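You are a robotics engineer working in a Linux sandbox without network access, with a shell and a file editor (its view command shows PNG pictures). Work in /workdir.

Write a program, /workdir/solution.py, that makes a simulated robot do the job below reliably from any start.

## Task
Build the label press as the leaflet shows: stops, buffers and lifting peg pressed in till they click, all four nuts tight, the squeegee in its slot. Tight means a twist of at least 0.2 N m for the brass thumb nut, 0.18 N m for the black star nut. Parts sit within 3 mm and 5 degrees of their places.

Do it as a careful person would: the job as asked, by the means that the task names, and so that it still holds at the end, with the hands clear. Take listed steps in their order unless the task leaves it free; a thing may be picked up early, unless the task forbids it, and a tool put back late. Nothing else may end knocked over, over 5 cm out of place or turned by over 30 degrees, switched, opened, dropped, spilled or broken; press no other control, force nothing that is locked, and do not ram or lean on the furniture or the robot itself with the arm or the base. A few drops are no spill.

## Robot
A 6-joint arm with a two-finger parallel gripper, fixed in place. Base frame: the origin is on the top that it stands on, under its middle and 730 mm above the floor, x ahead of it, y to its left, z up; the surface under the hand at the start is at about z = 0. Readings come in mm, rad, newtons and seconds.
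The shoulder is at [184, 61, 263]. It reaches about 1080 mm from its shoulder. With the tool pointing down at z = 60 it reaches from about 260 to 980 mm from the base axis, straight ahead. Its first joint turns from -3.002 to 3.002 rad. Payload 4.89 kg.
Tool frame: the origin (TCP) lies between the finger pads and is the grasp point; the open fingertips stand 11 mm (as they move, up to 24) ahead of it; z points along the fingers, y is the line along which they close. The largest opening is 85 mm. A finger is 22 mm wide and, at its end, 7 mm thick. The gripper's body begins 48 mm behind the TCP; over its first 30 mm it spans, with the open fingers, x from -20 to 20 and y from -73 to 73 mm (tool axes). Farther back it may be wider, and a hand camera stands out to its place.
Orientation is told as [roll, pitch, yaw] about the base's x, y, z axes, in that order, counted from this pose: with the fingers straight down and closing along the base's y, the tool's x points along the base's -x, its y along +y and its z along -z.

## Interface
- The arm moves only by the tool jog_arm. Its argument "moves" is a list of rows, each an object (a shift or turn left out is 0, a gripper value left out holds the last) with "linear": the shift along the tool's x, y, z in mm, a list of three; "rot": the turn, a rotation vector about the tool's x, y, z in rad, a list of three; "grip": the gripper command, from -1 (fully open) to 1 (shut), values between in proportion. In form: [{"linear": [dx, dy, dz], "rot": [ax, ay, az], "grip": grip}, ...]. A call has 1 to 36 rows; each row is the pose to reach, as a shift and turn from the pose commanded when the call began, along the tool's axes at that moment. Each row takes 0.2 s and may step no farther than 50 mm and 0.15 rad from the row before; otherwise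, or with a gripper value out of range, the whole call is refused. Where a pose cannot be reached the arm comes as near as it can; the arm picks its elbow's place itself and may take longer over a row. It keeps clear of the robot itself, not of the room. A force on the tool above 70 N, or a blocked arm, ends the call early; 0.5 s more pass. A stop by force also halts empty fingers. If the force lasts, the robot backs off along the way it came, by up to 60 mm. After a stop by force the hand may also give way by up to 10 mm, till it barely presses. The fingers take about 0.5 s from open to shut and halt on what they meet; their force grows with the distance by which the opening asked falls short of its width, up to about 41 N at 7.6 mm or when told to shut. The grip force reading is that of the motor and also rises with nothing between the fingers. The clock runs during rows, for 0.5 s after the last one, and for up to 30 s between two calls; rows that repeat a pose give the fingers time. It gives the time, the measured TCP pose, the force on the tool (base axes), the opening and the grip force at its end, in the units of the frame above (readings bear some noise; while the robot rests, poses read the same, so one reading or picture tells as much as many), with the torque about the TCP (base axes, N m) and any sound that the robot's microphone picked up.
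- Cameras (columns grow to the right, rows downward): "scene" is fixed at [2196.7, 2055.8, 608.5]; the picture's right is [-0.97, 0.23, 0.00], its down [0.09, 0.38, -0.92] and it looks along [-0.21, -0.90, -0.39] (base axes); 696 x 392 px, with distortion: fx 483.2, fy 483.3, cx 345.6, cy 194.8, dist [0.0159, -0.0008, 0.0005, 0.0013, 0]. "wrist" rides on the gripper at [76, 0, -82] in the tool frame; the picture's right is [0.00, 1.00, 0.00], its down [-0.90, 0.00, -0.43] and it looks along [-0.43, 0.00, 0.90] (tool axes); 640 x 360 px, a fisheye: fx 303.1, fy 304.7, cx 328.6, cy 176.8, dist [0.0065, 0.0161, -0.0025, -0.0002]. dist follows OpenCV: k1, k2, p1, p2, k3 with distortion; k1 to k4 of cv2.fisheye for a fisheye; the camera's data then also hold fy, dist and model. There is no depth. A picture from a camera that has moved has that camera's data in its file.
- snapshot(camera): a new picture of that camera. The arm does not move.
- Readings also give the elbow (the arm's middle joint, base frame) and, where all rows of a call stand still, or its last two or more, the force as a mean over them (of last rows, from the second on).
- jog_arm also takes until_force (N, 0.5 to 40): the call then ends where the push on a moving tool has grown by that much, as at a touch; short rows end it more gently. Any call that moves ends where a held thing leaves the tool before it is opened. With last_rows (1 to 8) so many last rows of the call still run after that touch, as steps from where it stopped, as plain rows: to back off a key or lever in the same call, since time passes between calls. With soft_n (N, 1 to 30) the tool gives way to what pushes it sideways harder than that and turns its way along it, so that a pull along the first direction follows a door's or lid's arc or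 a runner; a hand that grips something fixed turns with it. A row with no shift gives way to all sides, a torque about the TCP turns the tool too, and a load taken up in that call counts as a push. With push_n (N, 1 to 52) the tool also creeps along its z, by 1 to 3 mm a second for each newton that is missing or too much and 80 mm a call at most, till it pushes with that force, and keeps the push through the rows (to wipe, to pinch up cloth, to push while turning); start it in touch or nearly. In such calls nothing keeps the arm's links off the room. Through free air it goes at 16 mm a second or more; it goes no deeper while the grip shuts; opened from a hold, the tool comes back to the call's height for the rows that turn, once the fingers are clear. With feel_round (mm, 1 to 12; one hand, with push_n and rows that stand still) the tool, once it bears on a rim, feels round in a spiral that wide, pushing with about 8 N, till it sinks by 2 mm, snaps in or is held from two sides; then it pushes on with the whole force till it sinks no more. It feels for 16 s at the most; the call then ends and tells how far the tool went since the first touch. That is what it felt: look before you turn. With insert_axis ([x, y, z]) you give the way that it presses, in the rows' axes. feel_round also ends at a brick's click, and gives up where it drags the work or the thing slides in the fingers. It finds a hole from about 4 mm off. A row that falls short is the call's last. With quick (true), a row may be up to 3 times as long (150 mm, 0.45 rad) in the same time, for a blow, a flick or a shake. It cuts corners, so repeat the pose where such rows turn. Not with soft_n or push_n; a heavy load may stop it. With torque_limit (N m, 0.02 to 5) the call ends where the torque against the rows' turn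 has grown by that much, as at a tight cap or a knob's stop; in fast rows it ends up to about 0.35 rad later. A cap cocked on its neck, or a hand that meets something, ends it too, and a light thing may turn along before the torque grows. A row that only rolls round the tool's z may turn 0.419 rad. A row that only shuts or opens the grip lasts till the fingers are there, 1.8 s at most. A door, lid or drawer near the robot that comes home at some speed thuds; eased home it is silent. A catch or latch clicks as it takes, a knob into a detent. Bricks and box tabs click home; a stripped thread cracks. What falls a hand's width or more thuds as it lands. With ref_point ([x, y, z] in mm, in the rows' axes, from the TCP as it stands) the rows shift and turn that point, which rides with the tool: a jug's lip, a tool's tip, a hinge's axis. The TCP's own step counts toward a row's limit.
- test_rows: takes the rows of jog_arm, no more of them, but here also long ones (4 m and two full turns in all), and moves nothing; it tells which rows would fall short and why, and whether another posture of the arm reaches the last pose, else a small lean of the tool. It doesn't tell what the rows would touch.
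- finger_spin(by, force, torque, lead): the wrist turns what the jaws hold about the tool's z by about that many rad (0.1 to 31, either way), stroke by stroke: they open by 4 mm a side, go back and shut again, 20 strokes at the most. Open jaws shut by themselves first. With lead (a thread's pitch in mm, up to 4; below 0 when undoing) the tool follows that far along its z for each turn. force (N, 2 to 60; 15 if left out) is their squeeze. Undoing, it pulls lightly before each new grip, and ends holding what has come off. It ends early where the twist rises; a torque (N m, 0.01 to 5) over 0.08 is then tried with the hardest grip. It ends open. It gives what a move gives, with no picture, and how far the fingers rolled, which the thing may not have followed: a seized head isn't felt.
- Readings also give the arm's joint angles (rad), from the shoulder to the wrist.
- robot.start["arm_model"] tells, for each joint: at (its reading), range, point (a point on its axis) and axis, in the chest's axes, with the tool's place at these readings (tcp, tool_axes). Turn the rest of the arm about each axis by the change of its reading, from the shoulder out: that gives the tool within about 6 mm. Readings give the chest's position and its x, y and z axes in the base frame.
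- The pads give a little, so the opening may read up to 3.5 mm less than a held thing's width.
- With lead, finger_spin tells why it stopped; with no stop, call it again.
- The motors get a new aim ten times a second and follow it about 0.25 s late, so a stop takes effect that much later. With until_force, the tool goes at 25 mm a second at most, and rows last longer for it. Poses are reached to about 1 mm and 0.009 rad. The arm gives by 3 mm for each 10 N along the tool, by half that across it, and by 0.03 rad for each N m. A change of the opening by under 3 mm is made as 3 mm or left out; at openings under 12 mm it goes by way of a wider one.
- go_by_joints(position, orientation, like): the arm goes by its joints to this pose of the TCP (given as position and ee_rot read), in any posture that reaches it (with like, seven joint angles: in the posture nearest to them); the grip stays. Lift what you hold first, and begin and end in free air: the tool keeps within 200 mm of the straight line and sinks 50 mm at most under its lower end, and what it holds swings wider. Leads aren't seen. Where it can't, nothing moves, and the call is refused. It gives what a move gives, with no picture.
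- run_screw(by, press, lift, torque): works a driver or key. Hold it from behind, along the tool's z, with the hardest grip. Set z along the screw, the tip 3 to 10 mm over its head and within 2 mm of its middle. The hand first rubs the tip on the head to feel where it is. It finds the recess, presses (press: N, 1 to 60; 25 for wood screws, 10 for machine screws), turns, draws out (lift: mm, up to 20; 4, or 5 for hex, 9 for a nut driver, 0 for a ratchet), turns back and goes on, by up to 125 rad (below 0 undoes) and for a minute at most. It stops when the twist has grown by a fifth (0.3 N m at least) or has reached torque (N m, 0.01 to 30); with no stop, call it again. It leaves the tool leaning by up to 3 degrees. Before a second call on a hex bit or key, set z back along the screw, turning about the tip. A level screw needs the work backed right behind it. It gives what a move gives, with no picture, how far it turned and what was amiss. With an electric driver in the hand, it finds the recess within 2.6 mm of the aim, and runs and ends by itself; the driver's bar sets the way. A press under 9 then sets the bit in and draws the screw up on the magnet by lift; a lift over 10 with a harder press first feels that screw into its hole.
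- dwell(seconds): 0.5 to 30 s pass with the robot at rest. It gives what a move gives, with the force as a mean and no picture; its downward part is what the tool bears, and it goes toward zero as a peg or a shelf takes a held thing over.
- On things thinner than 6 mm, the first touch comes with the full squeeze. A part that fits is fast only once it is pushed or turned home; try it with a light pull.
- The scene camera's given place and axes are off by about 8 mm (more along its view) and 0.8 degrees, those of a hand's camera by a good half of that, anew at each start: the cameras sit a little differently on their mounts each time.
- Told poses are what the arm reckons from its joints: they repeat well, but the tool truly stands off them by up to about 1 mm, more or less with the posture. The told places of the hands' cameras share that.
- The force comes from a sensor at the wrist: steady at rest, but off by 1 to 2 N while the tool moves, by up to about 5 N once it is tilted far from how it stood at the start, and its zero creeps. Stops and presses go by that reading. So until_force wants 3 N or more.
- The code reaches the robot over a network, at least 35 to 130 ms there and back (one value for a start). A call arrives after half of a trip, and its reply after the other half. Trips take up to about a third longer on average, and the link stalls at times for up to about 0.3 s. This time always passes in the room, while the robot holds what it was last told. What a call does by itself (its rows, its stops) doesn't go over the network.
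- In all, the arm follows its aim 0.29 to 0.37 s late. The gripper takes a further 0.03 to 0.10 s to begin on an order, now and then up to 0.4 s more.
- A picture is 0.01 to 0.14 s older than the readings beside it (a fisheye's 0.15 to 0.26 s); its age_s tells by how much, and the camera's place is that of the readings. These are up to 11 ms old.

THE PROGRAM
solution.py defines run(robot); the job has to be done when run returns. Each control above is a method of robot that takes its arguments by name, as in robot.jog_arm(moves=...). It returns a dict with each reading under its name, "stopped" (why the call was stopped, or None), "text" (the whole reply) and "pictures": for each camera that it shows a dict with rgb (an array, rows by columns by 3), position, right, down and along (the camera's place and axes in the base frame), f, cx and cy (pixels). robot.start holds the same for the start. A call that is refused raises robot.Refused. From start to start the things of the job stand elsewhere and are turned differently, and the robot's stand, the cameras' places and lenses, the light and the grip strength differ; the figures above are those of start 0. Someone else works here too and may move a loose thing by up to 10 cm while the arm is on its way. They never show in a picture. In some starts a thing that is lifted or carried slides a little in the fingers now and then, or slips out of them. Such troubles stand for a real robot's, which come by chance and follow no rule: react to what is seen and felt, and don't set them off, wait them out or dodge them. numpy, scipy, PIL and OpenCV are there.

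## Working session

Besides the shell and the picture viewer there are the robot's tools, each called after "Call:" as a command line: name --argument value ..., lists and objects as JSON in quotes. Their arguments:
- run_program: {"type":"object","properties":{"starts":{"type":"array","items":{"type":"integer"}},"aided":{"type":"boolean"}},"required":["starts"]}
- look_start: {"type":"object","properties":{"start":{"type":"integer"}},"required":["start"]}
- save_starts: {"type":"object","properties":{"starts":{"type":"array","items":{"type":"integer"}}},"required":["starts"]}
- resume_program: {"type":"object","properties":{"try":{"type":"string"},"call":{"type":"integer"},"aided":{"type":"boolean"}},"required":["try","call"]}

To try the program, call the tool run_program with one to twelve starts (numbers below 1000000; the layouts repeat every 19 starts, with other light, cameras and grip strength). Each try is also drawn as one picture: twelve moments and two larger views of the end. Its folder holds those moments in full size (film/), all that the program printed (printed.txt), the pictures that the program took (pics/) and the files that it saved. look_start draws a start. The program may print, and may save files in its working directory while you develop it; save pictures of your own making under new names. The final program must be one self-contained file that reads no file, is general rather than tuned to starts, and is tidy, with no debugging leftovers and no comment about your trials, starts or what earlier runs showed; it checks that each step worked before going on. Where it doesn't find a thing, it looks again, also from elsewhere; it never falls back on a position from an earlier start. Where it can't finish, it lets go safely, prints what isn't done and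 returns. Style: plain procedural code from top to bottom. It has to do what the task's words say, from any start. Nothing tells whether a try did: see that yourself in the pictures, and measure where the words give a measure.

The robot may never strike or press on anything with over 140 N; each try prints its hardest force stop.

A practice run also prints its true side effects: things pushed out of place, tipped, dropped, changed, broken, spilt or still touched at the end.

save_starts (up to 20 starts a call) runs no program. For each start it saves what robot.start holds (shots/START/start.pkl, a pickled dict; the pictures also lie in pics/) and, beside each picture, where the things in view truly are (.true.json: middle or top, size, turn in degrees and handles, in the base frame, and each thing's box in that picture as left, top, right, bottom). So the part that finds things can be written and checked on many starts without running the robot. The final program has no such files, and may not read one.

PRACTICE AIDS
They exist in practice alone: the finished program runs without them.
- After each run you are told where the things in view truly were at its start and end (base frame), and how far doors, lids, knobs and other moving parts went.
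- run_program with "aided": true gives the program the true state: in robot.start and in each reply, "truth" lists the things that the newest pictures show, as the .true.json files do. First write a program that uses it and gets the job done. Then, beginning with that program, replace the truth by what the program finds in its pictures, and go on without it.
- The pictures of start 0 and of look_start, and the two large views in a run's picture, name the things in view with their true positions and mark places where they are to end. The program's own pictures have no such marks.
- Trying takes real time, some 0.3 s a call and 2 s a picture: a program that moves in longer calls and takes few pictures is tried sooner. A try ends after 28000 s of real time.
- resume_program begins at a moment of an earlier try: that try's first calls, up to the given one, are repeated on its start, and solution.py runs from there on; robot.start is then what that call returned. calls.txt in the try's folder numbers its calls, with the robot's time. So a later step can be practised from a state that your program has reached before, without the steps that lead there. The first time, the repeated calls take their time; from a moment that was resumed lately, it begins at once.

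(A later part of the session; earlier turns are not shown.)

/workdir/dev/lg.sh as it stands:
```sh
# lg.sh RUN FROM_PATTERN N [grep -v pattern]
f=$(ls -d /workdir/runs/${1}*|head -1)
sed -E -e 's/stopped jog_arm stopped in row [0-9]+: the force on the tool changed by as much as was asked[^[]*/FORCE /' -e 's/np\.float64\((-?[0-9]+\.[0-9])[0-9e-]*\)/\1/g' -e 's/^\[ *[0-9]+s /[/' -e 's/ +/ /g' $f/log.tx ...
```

Call:
run_program --starts '[92,95,96,97,98,99]'

```text
start 92: the program ran to its end; ended at 1667 s after 592 calls; force stops 0; side effects: none; picture: runs/042_start92/film.png
truly, at the start (base frame, mm): press base middle [442.0, -439.0, 26.0], turned 90.0 degrees; blue shim middle [417.0, -229.0, 19.0], turned 90.0 degrees; white bearing block middle [313.0, -264.0, 16.0], turned -113.0 degrees; keeper plate middle [417.0, -109.0, 21.0], turned 90.0 degrees; blue shim middle [417.0, -169.0, 19.0], turned 90.0 degrees; white bearing block middle [343.0, -28.0, 16.0], turned -15.0 degrees; keeper plate middle [417.0, -49.0, 21.0], turned 90.0 degrees; hinge bar middle [524.0, -739.0, 31.0], turned 90.0 degrees; label screen middle [325.0, -782.0, 18.0], turned 97.0 degrees; orange clamp strip middle [609.0, -599.0, 12.0], turned 87.0 degrees; small squeegee middle [362.0, -634.0, 38.0], turned 90.0 degrees; red lay stop middle [402.0, -12.0, 16.0], turned -78.0 degrees; black buffer middle [533.0, -73.0, 18.0], turned 143.0 degrees; brass thumb nut middle [330.0, -116.0, 17.0], turned 82.0 degrees; black star nut middle [500.0, -109.0, 17.0], turned 90.0 degrees; black star nut middle [481.0, -60.0, 17.0], turned 83.0 degrees
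truly, at the end (base frame, mm): press base middle [442.0, -438.0, 26.0], turned 89.0 degrees; white bearing block middle [346.0, -538.0, 26.0], turned -91.0 degrees; keeper plate middle [348.0, -336.0, 37.0], turned 89.0 degrees; keeper plate middle [346.0, -538.0, 37.0], turned 90.0 degrees; hinge bar middle [364.0, -437.0, 41.0], turned 89.0 degrees; label screen middle [461.0, -438.0, 36.0], turned 89.0 degrees; orange clamp strip middle [378.0, -437.0, 49.0], turned 89.0 degrees; small squeegee middle [508.0, -332.0, 43.0], turned 89.0 degrees; brass thumb nut middle [326.0, -335.0, 49.0], turned -162.0 degrees; black star nut middle [377.0, -482.0, 61.0], turned 51.0 degrees; black star nut middle [378.0, -392.0, 61.0], turned 33.0 degrees; yellow lifting peg middle [546.0, -440.0, 53.0], turned 107.0 degrees; press leaflet middle [156.0, -469.0, 133.0], turned 87.0 degrees; fittings board middle [442.0, -139.0, 10.0], turned 90.0 degrees; screen board middle [442.0, -739.0, 11.0], turned 90.0 degrees
truly, parts that move: white proof box left lid wing turns from 90 (shut) to 0 (open) degrees: 0 at the start, 0 to 0 on the way, 0 at the end; white proof box left back ear turns from 90 (shut) to 0 (open) degrees: 0 at the start, 0 to 0 on the way, 0 at the end; white proof box left side turns from 90 (shut) to 0 (open) degrees: 0 at the start, 0 to 0 on the way, 0 at the end
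The press is built.

start 95: the program ran to its end; ended at 1861 s after 702 calls; force stops 0; side effects: none; picture: runs/042_start95/film.png
truly, at the start (base frame, mm): press base middle [441.0, -339.0, 26.0], turned 90.0 degrees; blue shim middle [416.0, -129.0, 20.0], turned 90.0 degrees; white bearing block middle [319.0, -79.0, 16.0], turned 77.0 degrees; keeper plate middle [416.0, -9.0, 21.0], turned 90.0 degrees; blue shim middle [416.0, -69.0, 20.0], turned 90.0 degrees; white bearing block middle [329.0, 16.0, 16.0], turned -180.0 degrees; keeper plate middle [416.0, 51.0, 21.0], turned 90.0 degrees; hinge bar middle [522.0, -627.0, 31.0], turned 93.0 degrees; label screen middle [316.0, -693.0, 18.0], turned 129.0 degrees; orange clamp strip middle [631.0, -597.0, 4.0], turned 95.0 degrees; small squeegee middle [354.0, -532.0, 38.0], turned 93.0 degrees; red lay stop middle [333.0, 71.0, 16.0], turned 12.0 degrees; red lay stop middle [456.0, -167.0, 16.0], turned 20.0 degrees; red lay stop middle [530.0, -59.0, 16.0], turned -65.0 degrees; black buffer middle [561.0, -17.0, 23.0], turned 90.0 degrees; black buffer middle [536.0, -122.0, 18.0], turned 165.0 degrees
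truly, at the end (base frame, mm): press base middle [441.0, -337.0, 26.0], turned 89.0 degrees; white bearing block middle [347.0, -236.0, 26.0], turned 89.0 degrees; keeper plate middle [347.0, -236.0, 38.0], turned 89.0 degrees; white bearing block middle [345.0, -438.0, 26.0], turned 90.0 degrees; keeper plate middle [345.0, -437.0, 38.0], turned 89.0 degrees; hinge bar middle [364.0, -336.0, 41.0], turned 90.0 degrees; label screen middle [461.0, -336.0, 36.0], turned 89.0 degrees; orange clamp strip middle [378.0, -335.0, 49.0], turned 90.0 degrees; small squeegee middle [507.0, -231.0, 43.0], turned 89.0 degrees; brass thumb nut middle [325.0, -235.0, 50.0], turned -139.0 degrees; black star nut middle [377.0, -381.0, 61.0], turned 42.0 degrees; black star nut middle [378.0, -291.0, 61.0], turned 80.0 degrees; yellow lifting peg middle [545.0, -337.0, 52.0], turned -21.0 degrees; press leaflet middle [115.0, -489.0, 133.0], turned 77.0 degrees; screen board middle [439.0, -632.0, 12.0], turned 93.0 degrees; fittings board middle [441.0, -39.0, 11.0], turned 90.0 degrees
truly, parts that move: white proof box left side turns from 90 (shut) to 0 (open) degrees: 0 at the start, 0 to 0 on the way, 0 at the end; white proof box left front ear turns from 90 (shut) to 0 (open) degrees: -0 at the start, -0 to -0 on the way, -0 at the end; white proof box left lid wing turns from 90 (shut) to 0 (open) degrees: 0 at the start, 0 to 0 on the way, 0 at the end; white proof box back wall turns from 90 (shut) to 0 (open) degrees: -0 at the start, -0 to -0 on the way, -0 at the end; white proof box front wall turns from 90 (shut) to 0 (open) degrees: -0 at the start, -0 to -0 on the way, -0 at the end; white proof box lid flap turns from 90 (shut) to 0 (open) degrees: 0 at the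 start, 0 to 0 on the way, 0 at the end
stop: the stop did not click
thumb nut: the thumb nut is not where it was
The press is built.

start 96: the program ran to its end; ended at 1632 s after 550 calls; force stops 0; side effects: none; picture: runs/042_start96/film.png
truly, at the start (base frame, mm): press base middle [442.0, -389.0, 26.0], turned 90.0 degrees; blue shim middle [417.0, -179.0, 19.0], turned 90.0 degrees; white bearing block middle [328.0, -111.0, 16.0], turned 56.0 degrees; keeper plate middle [416.0, -59.0, 21.0], turned 90.0 degrees; blue shim middle [417.0, -119.0, 19.0], turned 90.0 degrees; white bearing block middle [329.0, -34.0, 16.0], turned -180.0 degrees; keeper plate middle [416.0, 1.0, 21.0], turned 90.0 degrees; hinge bar middle [508.0, -688.0, 31.0], turned 95.0 degrees; label screen middle [338.0, -797.0, 18.0], turned 44.0 degrees; orange clamp strip middle [602.0, -678.0, 14.0], turned 87.0 degrees; small squeegee middle [336.0, -598.0, 38.0], turned 95.0 degrees; red lay stop middle [562.0, -199.0, 22.0], turned 90.0 degrees; red lay stop middle [468.0, -215.0, 16.0], turned -79.0 degrees; red lay stop middle [321.0, -187.0, 16.0], turned 82.0 degrees; black buffer middle [561.0, -67.0, 23.0], turned 90.0 degrees; black buffer middle [532.0, -11.0, 18.0], turned -172.0 degrees
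truly, at the end (base frame, mm): press base middle [442.0, -387.0, 26.0], turned 89.0 degrees; blue shim middle [345.0, -487.0, 16.0], turned 90.0 degrees; white bearing block middle [348.0, -285.0, 26.0], turned 89.0 degrees; keeper plate middle [348.0, -285.0, 37.0], turned 89.0 degrees; blue shim middle [347.0, -284.0, 16.0], turned 89.0 degrees; white bearing block middle [345.0, -487.0, 26.0], turned -91.0 degrees; keeper plate middle [345.0, -486.0, 37.0], turned 89.0 degrees; hinge bar middle [364.0, -385.0, 41.0], turned 89.0 degrees; label screen middle [461.0, -386.0, 36.0], turned 89.0 degrees; orange clamp strip middle [378.0, -384.0, 49.0], turned 89.0 degrees; small squeegee middle [509.0, -281.0, 43.0], turned 89.0 degrees; brass thumb nut middle [323.0, -486.0, 49.0], turned 55.0 degrees; brass thumb nut middle [326.0, -284.0, 49.0], turned -130.0 degrees; black star nut middle [378.0, -340.0, 61.0], turned -7.0 degrees; black star nut middle [376.0, -430.0, 61.0], turned 31.0 degrees; yellow lifting peg middle [545.0, -388.0, 52.0], turned -18.0 degrees
truly, parts that move: white proof box left lid wing turns from 90 (shut) to 0 (open) degrees: 0 at the start, 0 to 0 on the way, 0 at the end; white proof box lid turns from 90 (shut) to 0 (open) degrees: 0 at the start, 0 to 0 on the way, 0 at the end; white proof box lid flap turns from 90 (shut) to 0 (open) degrees: 0 at the start, 0 to 0 on the way, 0 at the end; white proof box back wall turns from 90 (shut) to 0 (open) degrees: -0 at the start, -0 to -0 on the way, -0 at the end; white proof box left side turns from 90 (shut) to 0 (open) degrees: 0 at the start, 0 to 0 on the way, 0 at the end
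thumb nut: the thumb nut is not where it was
The press is built.

start 97: the program ran to its end; ended at 1253 s after 713 calls; force stops 0; side effects: none; picture: runs/042_start97/film.png
truly, at the start (base frame, mm): press base middle [467.0, -426.0, 26.0], turned -91.0 degrees; blue shim middle [417.0, -229.0, 20.0], turned 90.0 degrees; white bearing block middle [330.0, -194.0, 16.0], turned -180.0 degrees; keeper plate middle [417.0, -109.0, 21.0], turned 90.0 degrees; blue shim middle [417.0, -169.0, 20.0], turned 90.0 degrees; white bearing block middle [324.0, -107.0, 16.0], turned -67.0 degrees; keeper plate middle [417.0, -49.0, 21.0], turned 90.0 degrees; hinge bar middle [523.0, -728.0, 31.0], turned 91.0 degrees; label screen middle [346.0, -860.0, 18.0], turned -41.0 degrees; orange clamp strip middle [590.0, -727.0, 21.0], turned 91.0 degrees; small squeegee middle [387.0, -700.0, 38.0], turned -102.0 degrees; red lay stop middle [399.0, -264.0, 16.0], turned 172.0 degrees; red lay stop middle [531.0, -101.0, 16.0], turned 47.0 degrees; red lay stop middle [343.0, -247.0, 16.0], turned -163.0 degrees; black buffer middle [563.0, -160.0, 23.0], turned -65.0 degrees; black buffer middle [491.0, -109.0, 18.0], turned 70.0 degrees
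truly, at the end (base frame, mm): press base middle [467.0, -426.0, 26.0], turned -91.0 degrees; white bearing block middle [564.0, -327.0, 26.0], turned -91.0 degrees; keeper plate middle [560.0, -529.0, 37.0], turned 89.0 degrees; blue shim middle [560.0, -528.0, 16.0], turned 89.0 degrees; white bearing block middle [560.0, -529.0, 26.0], turned -91.0 degrees; keeper plate middle [564.0, -326.0, 37.0], turned 89.0 degrees; hinge bar middle [545.0, -428.0, 41.0], turned -91.0 degrees; label screen middle [346.0, -860.0, 18.0], turned -41.0 degrees; orange clamp strip middle [590.0, -727.0, 21.0], turned 91.0 degrees; small squeegee middle [387.0, -700.0, 38.0], turned -102.0 degrees; screen board middle [440.0, -729.0, 12.0], turned 91.0 degrees
truly, parts that move: white proof box left lid wing turns from 90 (shut) to 0 (open) degrees: 0 at the start, 0 to 0 on the way, 0 at the end; white proof box left back ear turns from 90 (shut) to 0 (open) degrees: 0 at the start, 0 to 0 on the way, 0 at the end
stop: something is in the way of the stop
stop: the fingers did not get the stop
stop: something is in the way of the stop
Not done: thumb nut, thumb nut, screen, strip, star nut, star nut, lifting peg, squeegee

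start 98: the program ran to its end; ended at 1531 s after 526 calls; force stops 2, the hardest at 70 N; side effects: none; picture: runs/042_start98/film.png
truly, at the start (base frame, mm): press base middle [506.0, -432.0, 26.0], turned -176.0 degrees; blue shim middle [417.0, -229.0, 20.0], turned 90.0 degrees; white bearing block middle [343.0, -238.0, 16.0], turned -17.0 degrees; keeper plate middle [417.0, -109.0, 21.0], turned 90.0 degrees; blue shim middle [417.0, -169.0, 20.0], turned 90.0 degrees; white bearing block middle [322.0, -64.0, 16.0], turned 4.0 degrees; keeper plate middle [417.0, -49.0, 21.0], turned 90.0 degrees; hinge bar middle [524.0, -739.0, 31.0], turned 90.0 degrees; label screen middle [328.0, -864.0, 18.0], turned 36.0 degrees; orange clamp strip middle [594.0, -702.0, 19.0], turned 79.0 degrees; small squeegee middle [362.0, -634.0, 38.0], turned 90.0 degrees; red lay stop middle [562.0, -249.0, 22.0], turned 90.0 degrees; red lay stop middle [562.0, -205.0, 22.0], turned 90.0 degrees; red lay stop middle [327.0, -151.0, 16.0], turned -100.0 degrees; black buffer middle [562.0, -117.0, 23.0], turned 90.0 degrees; black buffer middle [562.0, -73.0, 23.0], turned 90.0 degrees
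truly, at the end (base frame, mm): press base middle [505.0, -431.0, 26.0], turned -176.0 degrees; white bearing block middle [412.0, -533.0, 26.0], turned 4.0 degrees; keeper plate middle [412.0, -533.0, 38.0], turned -176.0 degrees; blue shim middle [411.0, -533.0, 17.0], turned 4.0 degrees; white bearing block middle [613.0, -518.0, 26.0], turned 5.0 degrees; keeper plate middle [614.0, -518.0, 38.0], turned -176.0 degrees; hinge bar middle [511.0, -508.0, 41.0], turned -175.0 degrees; label screen middle [503.0, -411.0, 36.0], turned -175.0 degrees; orange clamp strip middle [510.0, -495.0, 49.0], turned -175.0 degrees; small squeegee middle [394.0, -373.0, 43.0], turned 5.0 degrees; brass thumb nut middle [413.0, -555.0, 50.0], turned -134.0 degrees; black star nut middle [555.0, -491.0, 61.0], turned 30.0 degrees; black star nut middle [465.0, -498.0, 61.0], turned 43.0 degrees; yellow lifting peg middle [496.0, -327.0, 52.0], turned 69.0 degrees; screen board middle [442.0, -739.0, 12.0], turned 90.0 degrees; press leaflet middle [145.0, -361.0, 133.0], turned 90.0 degrees
truly, parts that move: white proof box left side turns from 90 (shut) to 0 (open) degrees: 0 at the start, 0 to 0 on the way, 0 at the end; white proof box left lid wing turns from 90 (shut) to 0 (open) degrees: 0 at the start, 0 to 0 on the way, 0 at the end
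thumb nut: the thumb nut is not where it was
The press is built.

start 99: the program ran to its end; ended at 1538 s after 699 calls; force stops 0; side effects: lp strip on the floor; picture: runs/042_start99/film.png
truly, at the start (base frame, mm): press base middle [442.0, -439.0, 26.0], turned 90.0 degrees; blue shim middle [417.0, -229.0, 20.0], turned 90.0 degrees; white bearing block middle [330.0, -194.0, 16.0], turned 180.0 degrees; keeper plate middle [417.0, -109.0, 21.0], turned 90.0 degrees; blue shim middle [417.0, -169.0, 20.0], turned 90.0 degrees; white bearing block middle [330.0, -84.0, 16.0], turned 180.0 degrees; keeper plate middle [417.0, -49.0, 21.0], turned 90.0 degrees; hinge bar middle [539.0, -860.0, 31.0], turned 83.0 degrees; label screen middle [361.0, -849.0, 18.0], turned 109.0 degrees; orange clamp strip middle [626.0, -731.0, 11.0], turned -105.0 degrees; small squeegee middle [371.0, -656.0, 38.0], turned 88.0 degrees; red lay stop middle [475.0, -160.0, 16.0], turned 105.0 degrees; red lay stop middle [341.0, -263.0, 16.0], turned 170.0 degrees; black buffer middle [524.0, -72.0, 18.0], turned 164.0 degrees; brass thumb nut middle [484.0, -265.0, 17.0], turned 131.0 degrees; black star nut middle [500.0, -109.0, 17.0], turned 90.0 degrees
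truly, at the end (base frame, mm): press base middle [442.0, -438.0, 26.0], turned 89.0 degrees; keeper plate middle [348.0, -335.0, 38.0], turned 89.0 degrees; blue shim middle [349.0, -336.0, 16.0], turned 89.0 degrees; white bearing block middle [348.0, -336.0, 26.0], turned -91.0 degrees; keeper plate middle [346.0, -538.0, 38.0], turned 90.0 degrees; hinge bar middle [365.0, -437.0, 41.0], turned 89.0 degrees; label screen middle [463.0, -437.0, 36.0], turned 90.0 degrees; orange clamp strip middle [925.0, -496.0, -726.0], turned 158.0 degrees; small squeegee middle [371.0, -656.0, 38.0], turned 88.0 degrees; brass thumb nut middle [326.0, -335.0, 50.0], turned -61.0 degrees; black star nut middle [500.0, -109.0, 17.0], turned 90.0 degrees; black star nut middle [523.0, -11.0, 17.0], turned 76.0 degrees; yellow lifting peg middle [562.0, -29.0, 28.0], turned 90.0 degrees; fittings board middle [442.0, -139.0, 11.0], turned 90.0 degrees
truly, parts that move: white proof box left side turns from 90 (shut) to 0 (open) degrees: 0 at the start, 0 to 0 on the way, 0 at the end
Not done: strip, star nut, star nut, lifting peg, squeegee
```

```bash
cd /workdir; bash dev/lg.sh 042_start97 "STEP 12" 30 "refit\|press " | cut -c1-170; echo ======; bash dev/lg.sh 042_start99 "STEP 15" 45 "refit\|press " | cut -c1-170; grep -m1 "strip \[" runs/042_start99/log.txt;  grep -m1 "screen board \[" runs/042_start99/log.txt
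```

```text
[c610 p169] STEP 12 ('thumb nut', 'base', (-117, -101, 41.8))
[c620 p173] measure thumb nut [0. 0. 0.] [0. 0. 0.] 0.0 0.0 0.0
[c620 p173] search thumb nut [ 430. -400.] 57.7 ['lifting peg [561.7 -29.1 38.7] yaw -0 tilt 0 score 0.50 sh 0.85']
[c628 p177] search thumb nut [ 430. -400.] 162.7 ['lifting peg [561.7 -29.1 38.7] yaw -0 tilt 0 score 0.50 sh 0.85']
[c636 p181] search thumb nut [ 530.93 -436.67] 152.7 ['lifting peg [561.7 -29.1 38.7] yaw -0 tilt 0 score 0.50 sh 0.85']
[c644 p185] search thumb nut [ 320.93 -436.87] 152.7 ['lifting peg [561.7 -29.1 38.7] yaw -0 tilt 0 score 0.50 sh 0.85']
[c652 p189] search thumb nut [ 530.7 -196.67] 152.7 ['lifting peg [561.7 -29.1 38.7] yaw -0 tilt 0 score 0.50 sh 0.85']
[c660 p193] search thumb nut [ 320.7 -196.87] 152.7 ['lifting peg [561.7 -29.1 38.7] yaw -0 tilt 0 score 0.50 sh 0.85']
[c668 p197] search thumb nut [ 531.16 -676.67] 152.7 ['lifting peg [561.7 -29.1 38.7] yaw -0 tilt 0 score 0.50 sh 0.85']
[c676 p201] search thumb nut [ 321.17 -676.87] 152.7 ['lifting peg [561.7 -29.1 38.7] yaw -0 tilt 0 score 0.50 sh 0.85']
[c684 p205] search thumb nut [530.47 43.33] 152.7 ['lifting peg [562. -29.1 38.7] yaw -0 tilt 0 score 0.60 sh 0.85']
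[c692 p209] search thumb nut [320.47 43.13] 152.7 ['lifting peg [562. -29.1 38.7] yaw -0 tilt 0 score 0.60 sh 0.85']
[c702 p213] search thumb nut [ 531.4 -916.67] 152.7 ['lifting peg [562. -29.1 38.7] yaw -0 tilt 0 score 0.60 sh 0.85']
[c711 p217] search thumb nut [ 321.4 -916.87] 152.7 ['lifting peg [562. -29.1 38.7] yaw -0 tilt 0 score 0.60 sh 0.85']
[c713 p217] final base [ 0. -0. 0.]
[c713 p217] final hinge bar [-95.31 0.67 18.7 ]
[c713 p217] final stop [-28. -25. 14.]
[c713 p217] final stop [-28. 25. 14.]
[c713 p217] final shim [ -95.13 -100.72 14. ]
[c713 p217] final shim [-95.59 100.45 14. ]
[c713 p217] final stop [ 30. -53. 14.]
[c713 p217] final buffer [104. -60. 14.]
[c713 p217] final buffer [104. 60. 14.]
[c713 p217] final block [ -94.75 -100.5 19. ]
[c713 p217] final keeper [ -95.08 -100.92 33.8 ]
[c713 p217] final keeper [-94.78 100.85 33.8 ]
[c713 p217] final block [-94.59 100.88 19. ]
[c713 p217] END 12
======
[c495 p101] STEP 15 ('strip', 'hinge bar', (31, 0, 26))
[c495 p101] plan strip [ 626.9 -729.8 10.3] yaw 164 tilt 11 score 0.79 sh 0.93 None
[c500 p101] FORCE [620.4, -731.2, 43.0] [0.4, 0.3, -0.1]
[c500 p101] nudge [11.09 -4.59 0. ] [0.4, 0.3, -0.1] [ 620.4 -731.2 43. ]
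[c501 p101] nudged [-2.0, 2.1, 7.1] [ 636.4 -735.3 25.5]
[c508 p103] search strip [ 637.95 -734.43] 120.66 []
[c516 p107] search strip [ 637.95 -734.43] 225.66 []
[c524 p111] search strip [ 530.86 -676.22] 215.66 []
[c534 p115] search strip [ 530.82 -916.22] 215.66 []
[c542 p119] search strip [ 530.9 -436.22] 215.66 []
[c550 p123] search strip [ 320.86 -676.18] 215.66 []
[c558 p127] search strip [ 320.82 -916.18] 215.66 []
[c566 p131] search strip [ 320.9 -436.18] 215.66 []
[c574 p135] search strip [ 530.95 -196.22] 215.66 []
[c582 p139] search strip [ 320.95 -196.18] 215.66 []
[c590 p143] search strip [530.99 43.78] 215.66 []
[c598 p147] search strip [320.99 43.82] 215.66 []
[c607 p151] measure strip [ 0.07 0.02 -0.32] [ 4.45 -3.3 -28.1 ] 0.0 0.09 0.0
[c607 p151] search strip [ 626.86 -729.84] 120.66 []
[c615 p155] search strip [ 626.86 -729.84] 225.66 []
[c623 p159] search strip [ 530.86 -676.22] 215.66 []
[c633 p163] search strip [ 530.82 -916.22] 215.66 []
[c641 p167] search strip [ 530.9 -436.22] 215.66 []
[c649 p171] search strip [ 320.86 -676.18] 215.66 []
[c657 p175] search strip [ 320.82 -916.18] 215.66 []
[c665 p179] search strip [ 320.9 -436.18] 215.66 []
[c673 p183] search strip [ 530.95 -196.22] 215.66 []
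[c681 p187] search strip [ 320.95 -196.18] 215.66 []
[c689 p191] search strip [530.99 43.78] 215.66 []
[c697 p195] search strip [320.99 43.82] 215.66 []
[c699 p195] final base [0. 0. 0.]
[c699 p195] final shim [ -94.78 -100.95 14. ]
[c699 p195] final shim [-94.32 100.67 14. ]
[c699 p195] final stop [-28. -25. 14.]
[c699 p195] final stop [ 30. -53. 14.]
[c699 p195] final stop [-28. 25. 14.]
[c699 p195] final thumb nut [-117.39 -101.12 42.25]
[c699 p195] final thumb nut [-117.12 100.9 41.77]
[c699 p195] final buffer [104. -60. 14.]
[c699 p195] final buffer [104. 60. 14.]
[c699 p195] final block [ -94.67 -101.25 19. ]
[c699 p195] final keeper [ -94.92 -101.26 33.8 ]
[c699 p195] final block [-95.33 100.46 19. ]
[c699 p195] final keeper [-94.96 101.01 33.8 ]
[c699 p195] final screen [20.62 0.51 26.7 ]
[ 335s c57 p28]    search strip [ 440.85 -736.2 ] 120.66 []
[ 313s c53 p26]   board screen board [ 446.9 -763.7    4.5] yaw -2 tilt 0 score 0.61 sh 0.00
```

```bash
cd /workdir; ls; wc -l src/*; cat src/d_find.py
```

```text
__pycache__
build.py
dev
pics
runs
shots
solution.py
src
src_bak1
src_bak2
src_bak3
start0
      0 src/__pycache__
    169 src/a_geo.py
    117 src/b_kinds.py
    166 src/c_eye.py
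    267 src/d_find.py
    102 src/e_arm.py
     77 src/f_move.py
    159 src/g_world.py
    206 src/h_plan.py
    365 src/i_job.py
     13 src/z_dev.py
   1641 total
from c_eye import *
# ---------------------------------------------------------------- finding by colour

# For each colour: its hue and the spread of that in degrees, and the saturations at which it begins and ends.
HUES = {'red': (-2, 13, 0.42, 2), 'orange': (21, 12, 0.53, 2), 'tan': (26, 9, 0.45, 0.66), 'brown': (25, 22, 0.18, 0.5),
        'yellow': (52, 18, 0.25, 4), 'green': (158, 35, 0.13, 2), 'blue': (220, 22, 0.33, 2),
        'purple': (270, 30, 0.2, 2), 'coloured': (0, 400, 0.1, 2)}
LEVEL = np.array([20, 20, 0.01, 1e-4, 1e-4, 0.2])
FREE = np.array([6, 6, 6, 0.15, 0.15, 0.15])
SURE = 0.32


def ramp(value, zero, one):
    return np.clip((value - zero) / (one - zero), 0, 1)


def balance_white(views):
    """Take the table top, which fills most of an overview, as grey."""
    rgb = np.concatenate([view['rgb'][:200:4, ::4].reshape(-1, 3) for view in views])
    rgb = rgb[(np.ptp(rgb, axis=1) < 0.22 * rgb.max(1)) & (rgb.min(1) > 50) & (rgb.max(1) < 235)]
    state['white'] = np.median(rgb / rgb.mean(1, keepdims=True), 0)


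def likeness(view, colour):
    """For each pixel, from 0 to 1, how much it is of a colour."""
    if 'hsv' not in view:
        rgb = cv2.GaussianBlur(view['rgb'], (0, 0), 0.7) / state['white'] / np.median(view['rgb'])
        view['hsv'] = cv2.split(cv2.cvtColor(rgb.astype(np.float32), cv2.COLOR_RGB2HSV))
    if colour not in view:
        hue, saturation, value = view['hsv']
        if colour == 'dark':
            view[colour] = ramp(value, 1.05, 0.7) * ramp(saturation * (value + 0.15), 0.17, 0.09)
        elif colour == 'light':
            view[colour] = ramp(value, 0.4, 2.0) * ramp(saturation, 0.28, 0.16)
        else:
            centre, spread, least, most = HUES[colour]
            if colour == 'yellow':
                saturation = saturation * (1 + 2 * ramp(value, 1.8, 2.3))  # Brass turns pale where it gleams.
            view[colour] = ramp(np.abs((hue - centre + 180) % 360 - 180), spread, 0.6 * spread)
            view[colour] *= ramp(np.minimum(saturation - least, most - saturation), -0.05, 0.05)
            if colour == 'tan':
                view[colour] *= ramp(value, 0.3, 0.9)
    return view[colour]


def blank(image, view, shape, margin):
    """Clear the pixels of an image at which a view shows a shape."""
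    for solid in solids(shape):
        outline = cv2.convexHull(project(view, hull(solid)).astype(np.int32))
        cv2.fillConvexPoly(image, outline, 0)
        cv2.polylines(image, [outline], True, 0, margin)


def seen_at(view, points):
    """The pixels of points, and for each a weight that is high where the view is free, near and steep."""
    if 'free' not in view:
        rows, columns = view['rgb'].shape[:2]
        view['free'] = in_picture(view, grid(range(rows), range(columns))[:, ::-1]).reshape(rows, -1).astype(np.float32)
        blank(view['free'], view, view['fingers'], 9)
    pixels, lines = project(view, points).astype(np.float32), camera(view)[:3, 3] - points
    return pixels, sample(view['free'], pixels) * lines[..., 2] ** 4 / (lines * lines).sum(-1) ** 3 * 1e6


def colour_at(views, sights, colour):
    total = sum(sample(likeness(view, colour), pixels) * weight for view, (pixels, weight) in zip(views, sights))
    return (total / (sum(weight for _, weight in sights) + 1e-3)).astype(np.float32)


def marks(kind):
    return MARKS.get(kind) or (PARTS[kind][1], solids(SHAPES[kind]), [s for s in SHAPES[kind] if s[0] == 'hole'])


def outline_from_above(kind, rest, pitch):
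    """A pattern that is positive where a thing shows its colour and negative round it, and the height of that top."""
    _, marked, bare = marks(kind)
    marked, bare = moved(marked, rest), [solid for solid in moved(bare, rest) if abs(solid[1][2, 2]) > 0.7]
    rim = max(4.0, 3 * pitch)
    count = int((size(corners(marked)[:, :2]).max() + rim) / pitch) + 1
    steps = (np.arange(-3 * count - 1, 3 * count + 2)) * pitch / 3
    points = grid(steps, steps, [-100])
    inside = blocked(marked, points, 1e5 * Z).any(0)
    if bare:
        inside &= ~blocked(bare, points, 1e5 * Z).any(0)
    inside = inside.reshape(len(steps), -1)
    around = ~inside & (cv2.distanceTransform(np.uint8(~inside), cv2.DIST_L2, 3) * pitch / 3 < rim)
    pattern = cv2.resize(np.float32(inside / inside.mean() - around / around.mean()), None, None, 1 / 3, 1 / 3, cv2.INTER_AREA)
    z = hull(marked[0])[:, 2]
    return pattern / pattern.size, z[z >= z.mean() - 0.1].mean()


def guesses(views, kind, centre, reach, levels, count, known, plans):
    """The poses round a point at which the colours best suit a kind of thing, each with its contrast."""
    span = size(corners(marks(kind)[1])[:, :2]).max()
    pitch = 1.5 if span < 70 else 2.5 if span < 120 else 5.0
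    xs, ys = (np.arange(-r, r + 1, pitch) + c for c, r in zip(centre, np.add(reach, 0.0)))
    found = []

    def clear(plan, points):
        cv2.fillConvexPoly(plan, cv2.convexHull(np.int32((points[:, 1::-1] - (ys[0], xs[0])) / pitch + 0.5)), 0)

    for rest in rests(kind):
        pattern, top = outline_from_above(kind, rest, pitch)
        turns = 1 if kind in ROUND and abs(rest[2, 2]) > 0.9 else int(np.clip(span / pitch / 2, 4, 16)) * 4
        half = np.abs(pattern - pattern[::-1, ::-1]).sum() < 0.05 and turns > 1
        yaws = np.arange(turns // 2 if half else turns) * 2 * np.pi / turns
        peak, choice = np.zeros((len(xs), len(ys))), np.zeros((len(xs), len(ys), 2))
        for level in levels[:2] if kind == 'squeegee' else levels:
            key = pitch, round((level + top) / 4) * 4
            if key not in plans:
                plans[key] = [seen_at(view, grid(xs, ys, key[1:]).reshape(len(xs), -1, 3)) for view in views]
            plan = colour_at(views, plans[key], marks(kind)[0])
            for points in map(hull, solids(known)):
                if points[:, 2].min() - 4 < level + top < points[:, 2].max() + 3:
                    clear(plan, points)
            for yaw in yaws if plan.max() > 0.25 else ():
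                turn = cv2.getRotationMatrix2D(((len(pattern) - 1) / 2,) * 2, np.degrees(yaw), 1)
                contrast = cv2.filter2D(plan, -1, cv2.warpAffine(pattern, turn, pattern.shape))
                choice[contrast > peak] = level, yaw
                peak = np.maximum(peak, contrast)
        peak[peak < cv2.dilate(peak, np.ones((7, 7)))] = 0
        for _ in range(count):
            i, j = np.unravel_index(peak.argmax(), peak.shape)
            if peak[i, j] < 0.15:
                break
            level, yaw = choice[i, j]
            T = flat(xs[i], ys[j], level, yaw) @ rest
            points = corners(moved(SHAPES[kind], T))
            pivot = points.min(0) + points.max(0)
            one_sided = kind in PEGS + ('screen', 'hinge bar') and turns > 1 or kind not in PARTS
            found += [(U, peak[i, j]) for U in (T, flat(*pivot[:2], 0, np.pi) @ T)[:1 + one_sided]]
            clear(peak, points)
    return found


def find_fixture(views, kind, centre, reach, others=()):
    """The base or one of the boards, as a thing with a pose and a score; a poor fit is tried again from round about."""
    def fitted(T, odds):
        T, share = fit(views, SHAPES[kind], T, LEVEL, others, (14, 9, 6, 4, 2.5, 2))
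        return {'kind': kind, 'pose': T, 'score': share * odds, 'odds': odds}

    found, plans = [{'score': 0}], {}
    for left_out in ((), others) if others else ((),):
        for T, contrast in guesses(views, kind, centre, reach, (0,), 3, left_out, plans):
            found += [fitted(T @ flat(0, 0, 0, quarter), min(contrast / 0.3, 1)) for quarter in (0, np.pi / 2)]
    for thing in sorted(found, key=lambda thing: -thing['score'])[:3]:
        if thing['score'] > 0.2 and best(found)['score'] < 0.65:
            found += [fitted(thing['pose'] @ flat(x, y, 0, yaw), thing['odds'])
                      for x, y, yaw in grid((-30, 0, 30), (-30, 0, 30), np.arange(4) * np.pi / 2)]
    return best(found)


def find_leaflet(views):
    """The leaflet, by its three rows of five drawings."""
    columns = np.arange(-160, 161, 80)
    drawn = grid([0], np.r_[columns - 20, columns + 20], (40, 127, 215))
    plain = np.r_[grid([0], columns - 14, (3, 168, 257, 285)), grid([0], (-206, 206), (40, 127, 215))]
    places = grid(np.arange(60, 400, 7), np.arange(-800, 0, 9), np.arange(-0.5, 0.5, 0.05))
    scores = []
    for part in np.array_split(places, 8):
        x, y, z = apply(LEAFLET_LEAN, np.r_[drawn, plain]).T
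        cos, sin = np.cos(part[:, 2:]), np.sin(part[:, 2:])
        points = np.stack([part[:, :1] + cos * x - sin * y, part[:, 1:2] + sin * x + cos * y, z + 0 * cos], -1)
        sights = [seen_at(view, points) for view in views]
        coloured, light = colour_at(views, sights, 'coloured'), colour_at(views, sights, 'light')
        scores.append(coloured[:, :len(drawn)].mean(1) + (light - coloured)[:, len(drawn):].mean(1))
    x, y, yaw = places[np.concatenate(scores).argmax()]
    T, share = fit(views, SHAPES['leaflet'], flat(x, y, 0, yaw), LEVEL, reaches=(10, 6, 4, 2.5))
    return {'kind': 'leaflet', 'pose': T, 'score': share}


def find_table(views, fixtures):
    """The pose of the table top, by its edges; the base and the boards stand in a row along its middle."""
    offsets = {'base': 0, 'fittings board': 300, 'screen board': -300}
    spot = np.median([thing['pose'][:2, 3] - (0, offsets[thing['kind']]) for thing in fixtures], 0)
    return fit(views, TABLE, flat(*spot, 0), (30, 30, 0.01, 1e-4, 1e-4, 0.01), shape_of(*fixtures), (20, 14, 9, 6, 4, 2.5))[0]


def on_table(point, margin=0.0):
    if 'table' not in state:
        return True
    return distances(moved(TABLE, state['table']), np.array([[*point[:2], -12.5]])).min() < -min(margin, 12)


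def heights(shape, points):
    """The height of the highest surface of a shape, or of the table, over each point."""
    shape = solids(shape)
    if not shape:
        return np.zeros(len(points))
    tops = np.array([hull(solid)[:, 2].max() for solid in shape])
    return (blocked(shape, points * (1, 1, 0), points.mean(0) + 1e5 * Z) * tops[:, None]).max(0)


def judge(views, kind, T, slack, reaches, others, axes=np.eye(3)):
    """Fit a part to the views, and score it by its edges and by the step in colour across its outline."""
    T, share = fit(views, SHAPES[kind], T, slack, others, reaches, axes)
    colour, marked, _ = marks(kind)
    values, inside = [np.zeros(2)], [np.array([True, False])]
    for view in views:
        _, pixels, normals, _ = visible_edges(view, marked, T, others)
        if len(pixels):
            probes, eye = np.r_[pixels + 2.5 * normals, pixels - 2.5 * normals], camera(view)[:3, 3]
            values.append(sample(likeness(view, colour), probes[None])[0])
            inside.append(blocked(moved(marked, T), eye + 2000 * sight_lines(view, probes), eye).any(0))
    values, inside = np.concatenate(values), np.concatenate(inside)
    contrast = max(values[inside].mean() - values[~inside].mean(), 0)
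    return {'kind': kind, 'pose': T, 'score': share * np.sqrt(contrast), 'share': share, 'contrast': contrast}


def best(found):
    return max(found, key=lambda thing: thing['score'])


def nearest_views(views, point, count=4):
    weights = [seen_at(view, point[None, None])[1].item() for view in views]
    return [views[i] for i in np.argsort(weights)[::-1][:count] if weights[i] > 0]


def inside_of(kind, T):
    """Points spread through a part, from its middle out; a peg's shank is left out."""
    ends = corners(SHAPES[kind])
    return np.linspace(middle({'kind': kind, 'pose': T}), apply(T, ends[ends[:, 2] >= 0]), 9)[:-1].reshape(-1, 3)


def overlaps(thing, shape):
    return np.mean(distances(shape, inside_of(thing['kind'], thing['pose'])).min(0) < 0) > 0.12


def weigh_up(views, kind, T, known):
    """Fit a part as resting squarely on each surface under it, and then as propped up at a slant."""
    points = inside_of(kind, T)
    views, others = nearest_views(views, points[0]), near(known, points[0], 160)
    reaches, slides = ((10, 7, 5, 3, 2, 1.5), (0, -8, 8)) if kind == 'squeegee' else ((5, 3, 2, 1.5), (0,))
    starts = [shifted(T, (*slide * T[:2, 0], level - bottom(kind, T)))
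              for level in np.unique(heights(others, points).round())[:4] for slide in slides]
    found = max((judge(views, kind, start, LEVEL, reaches, others) for start in starts),
                key=lambda thing: thing['score'] - overlaps(thing, others) - 0.002 * thing['pose'][2, 3])
    if kind not in ROUND + ('squeegee',) or abs(T[2, 2]) < 0.9 or kind in PEGS and T[2, 2] > 0.9:
        slanted = judge(views, kind, found['pose'], FREE, (7, 5, 4, 3, 2, 1.5) if kind == 'strip' else (3, 2, 1.5), others)
        if slanted['score'] > found['score'] + 0.06:
            found = dict(slanted, score=slanted['score'] - 0.06)
    if kind in PEGS and T[2, 2] > 0.9:  # A peg stands upright only in a hole.
        holes = np.array([place[:2, 3] for sort, place, _ in known if sort == 'hole'])
        odds = 1 if size(holes - found['pose'][:2, 3]).min() < 4.5 else 0.6
    else:
        odds = 1 if T[2, 2] > 0.9 or kind in PEGS and abs(T[2, 2]) < 0.1 else 0.85
    return dict(found, score=found['score'] * odds)


def find_parts(views, wanted, centre, reach, known):
    """The loose parts round a point, other than the known things; wanted tells how many of each kind are sought."""
    tops = heights(shape_of(*known), grid(*(np.arange(c - r, c + r, 12) for c, r in zip(centre, reach)), [0]))
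    levels, taken, plans = np.unique(np.round(tops[tops < 50] / 9)) * 9, [], {}
    state['all'] = []  # dev
    for colour in ('purple', 'orange', 'blue', 'red', 'yellow', 'dark', 'light', 'tan'):
        kinds = [kind for kind in wanted if wanted[kind] > 0 and PARTS[kind][1] == colour]
        shape, count = shape_of(*known, *taken), sum(wanted[kind] for kind in kinds) + 3
        alike = [thing for thing in known + taken if thing['kind'] in PARTS and PARTS[thing['kind']][1] in (colour, 'orange')]
        for view in views if kinds else ():
            blank(likeness(view, colour), view, shape_of(*alike), 3)
        found = [weigh_up(views, kind, T, shape) for kind in kinds
                 for T, _ in guesses(views, kind, centre, reach, levels, count, shape, plans)]
        state['all'] += found  # dev
        for thing in sorted(found, key=lambda thing: -thing['score']):
            left = wanted[thing['kind']] - sum(other['kind'] == thing['kind'] for other in taken)
            if thing['score'] > SURE and left and on_table(middle(thing)) and not overlaps(thing, shape_of(*known, *taken)):
                taken.append(thing)
    return takenwc: src/__pycache__: Is a directory
```

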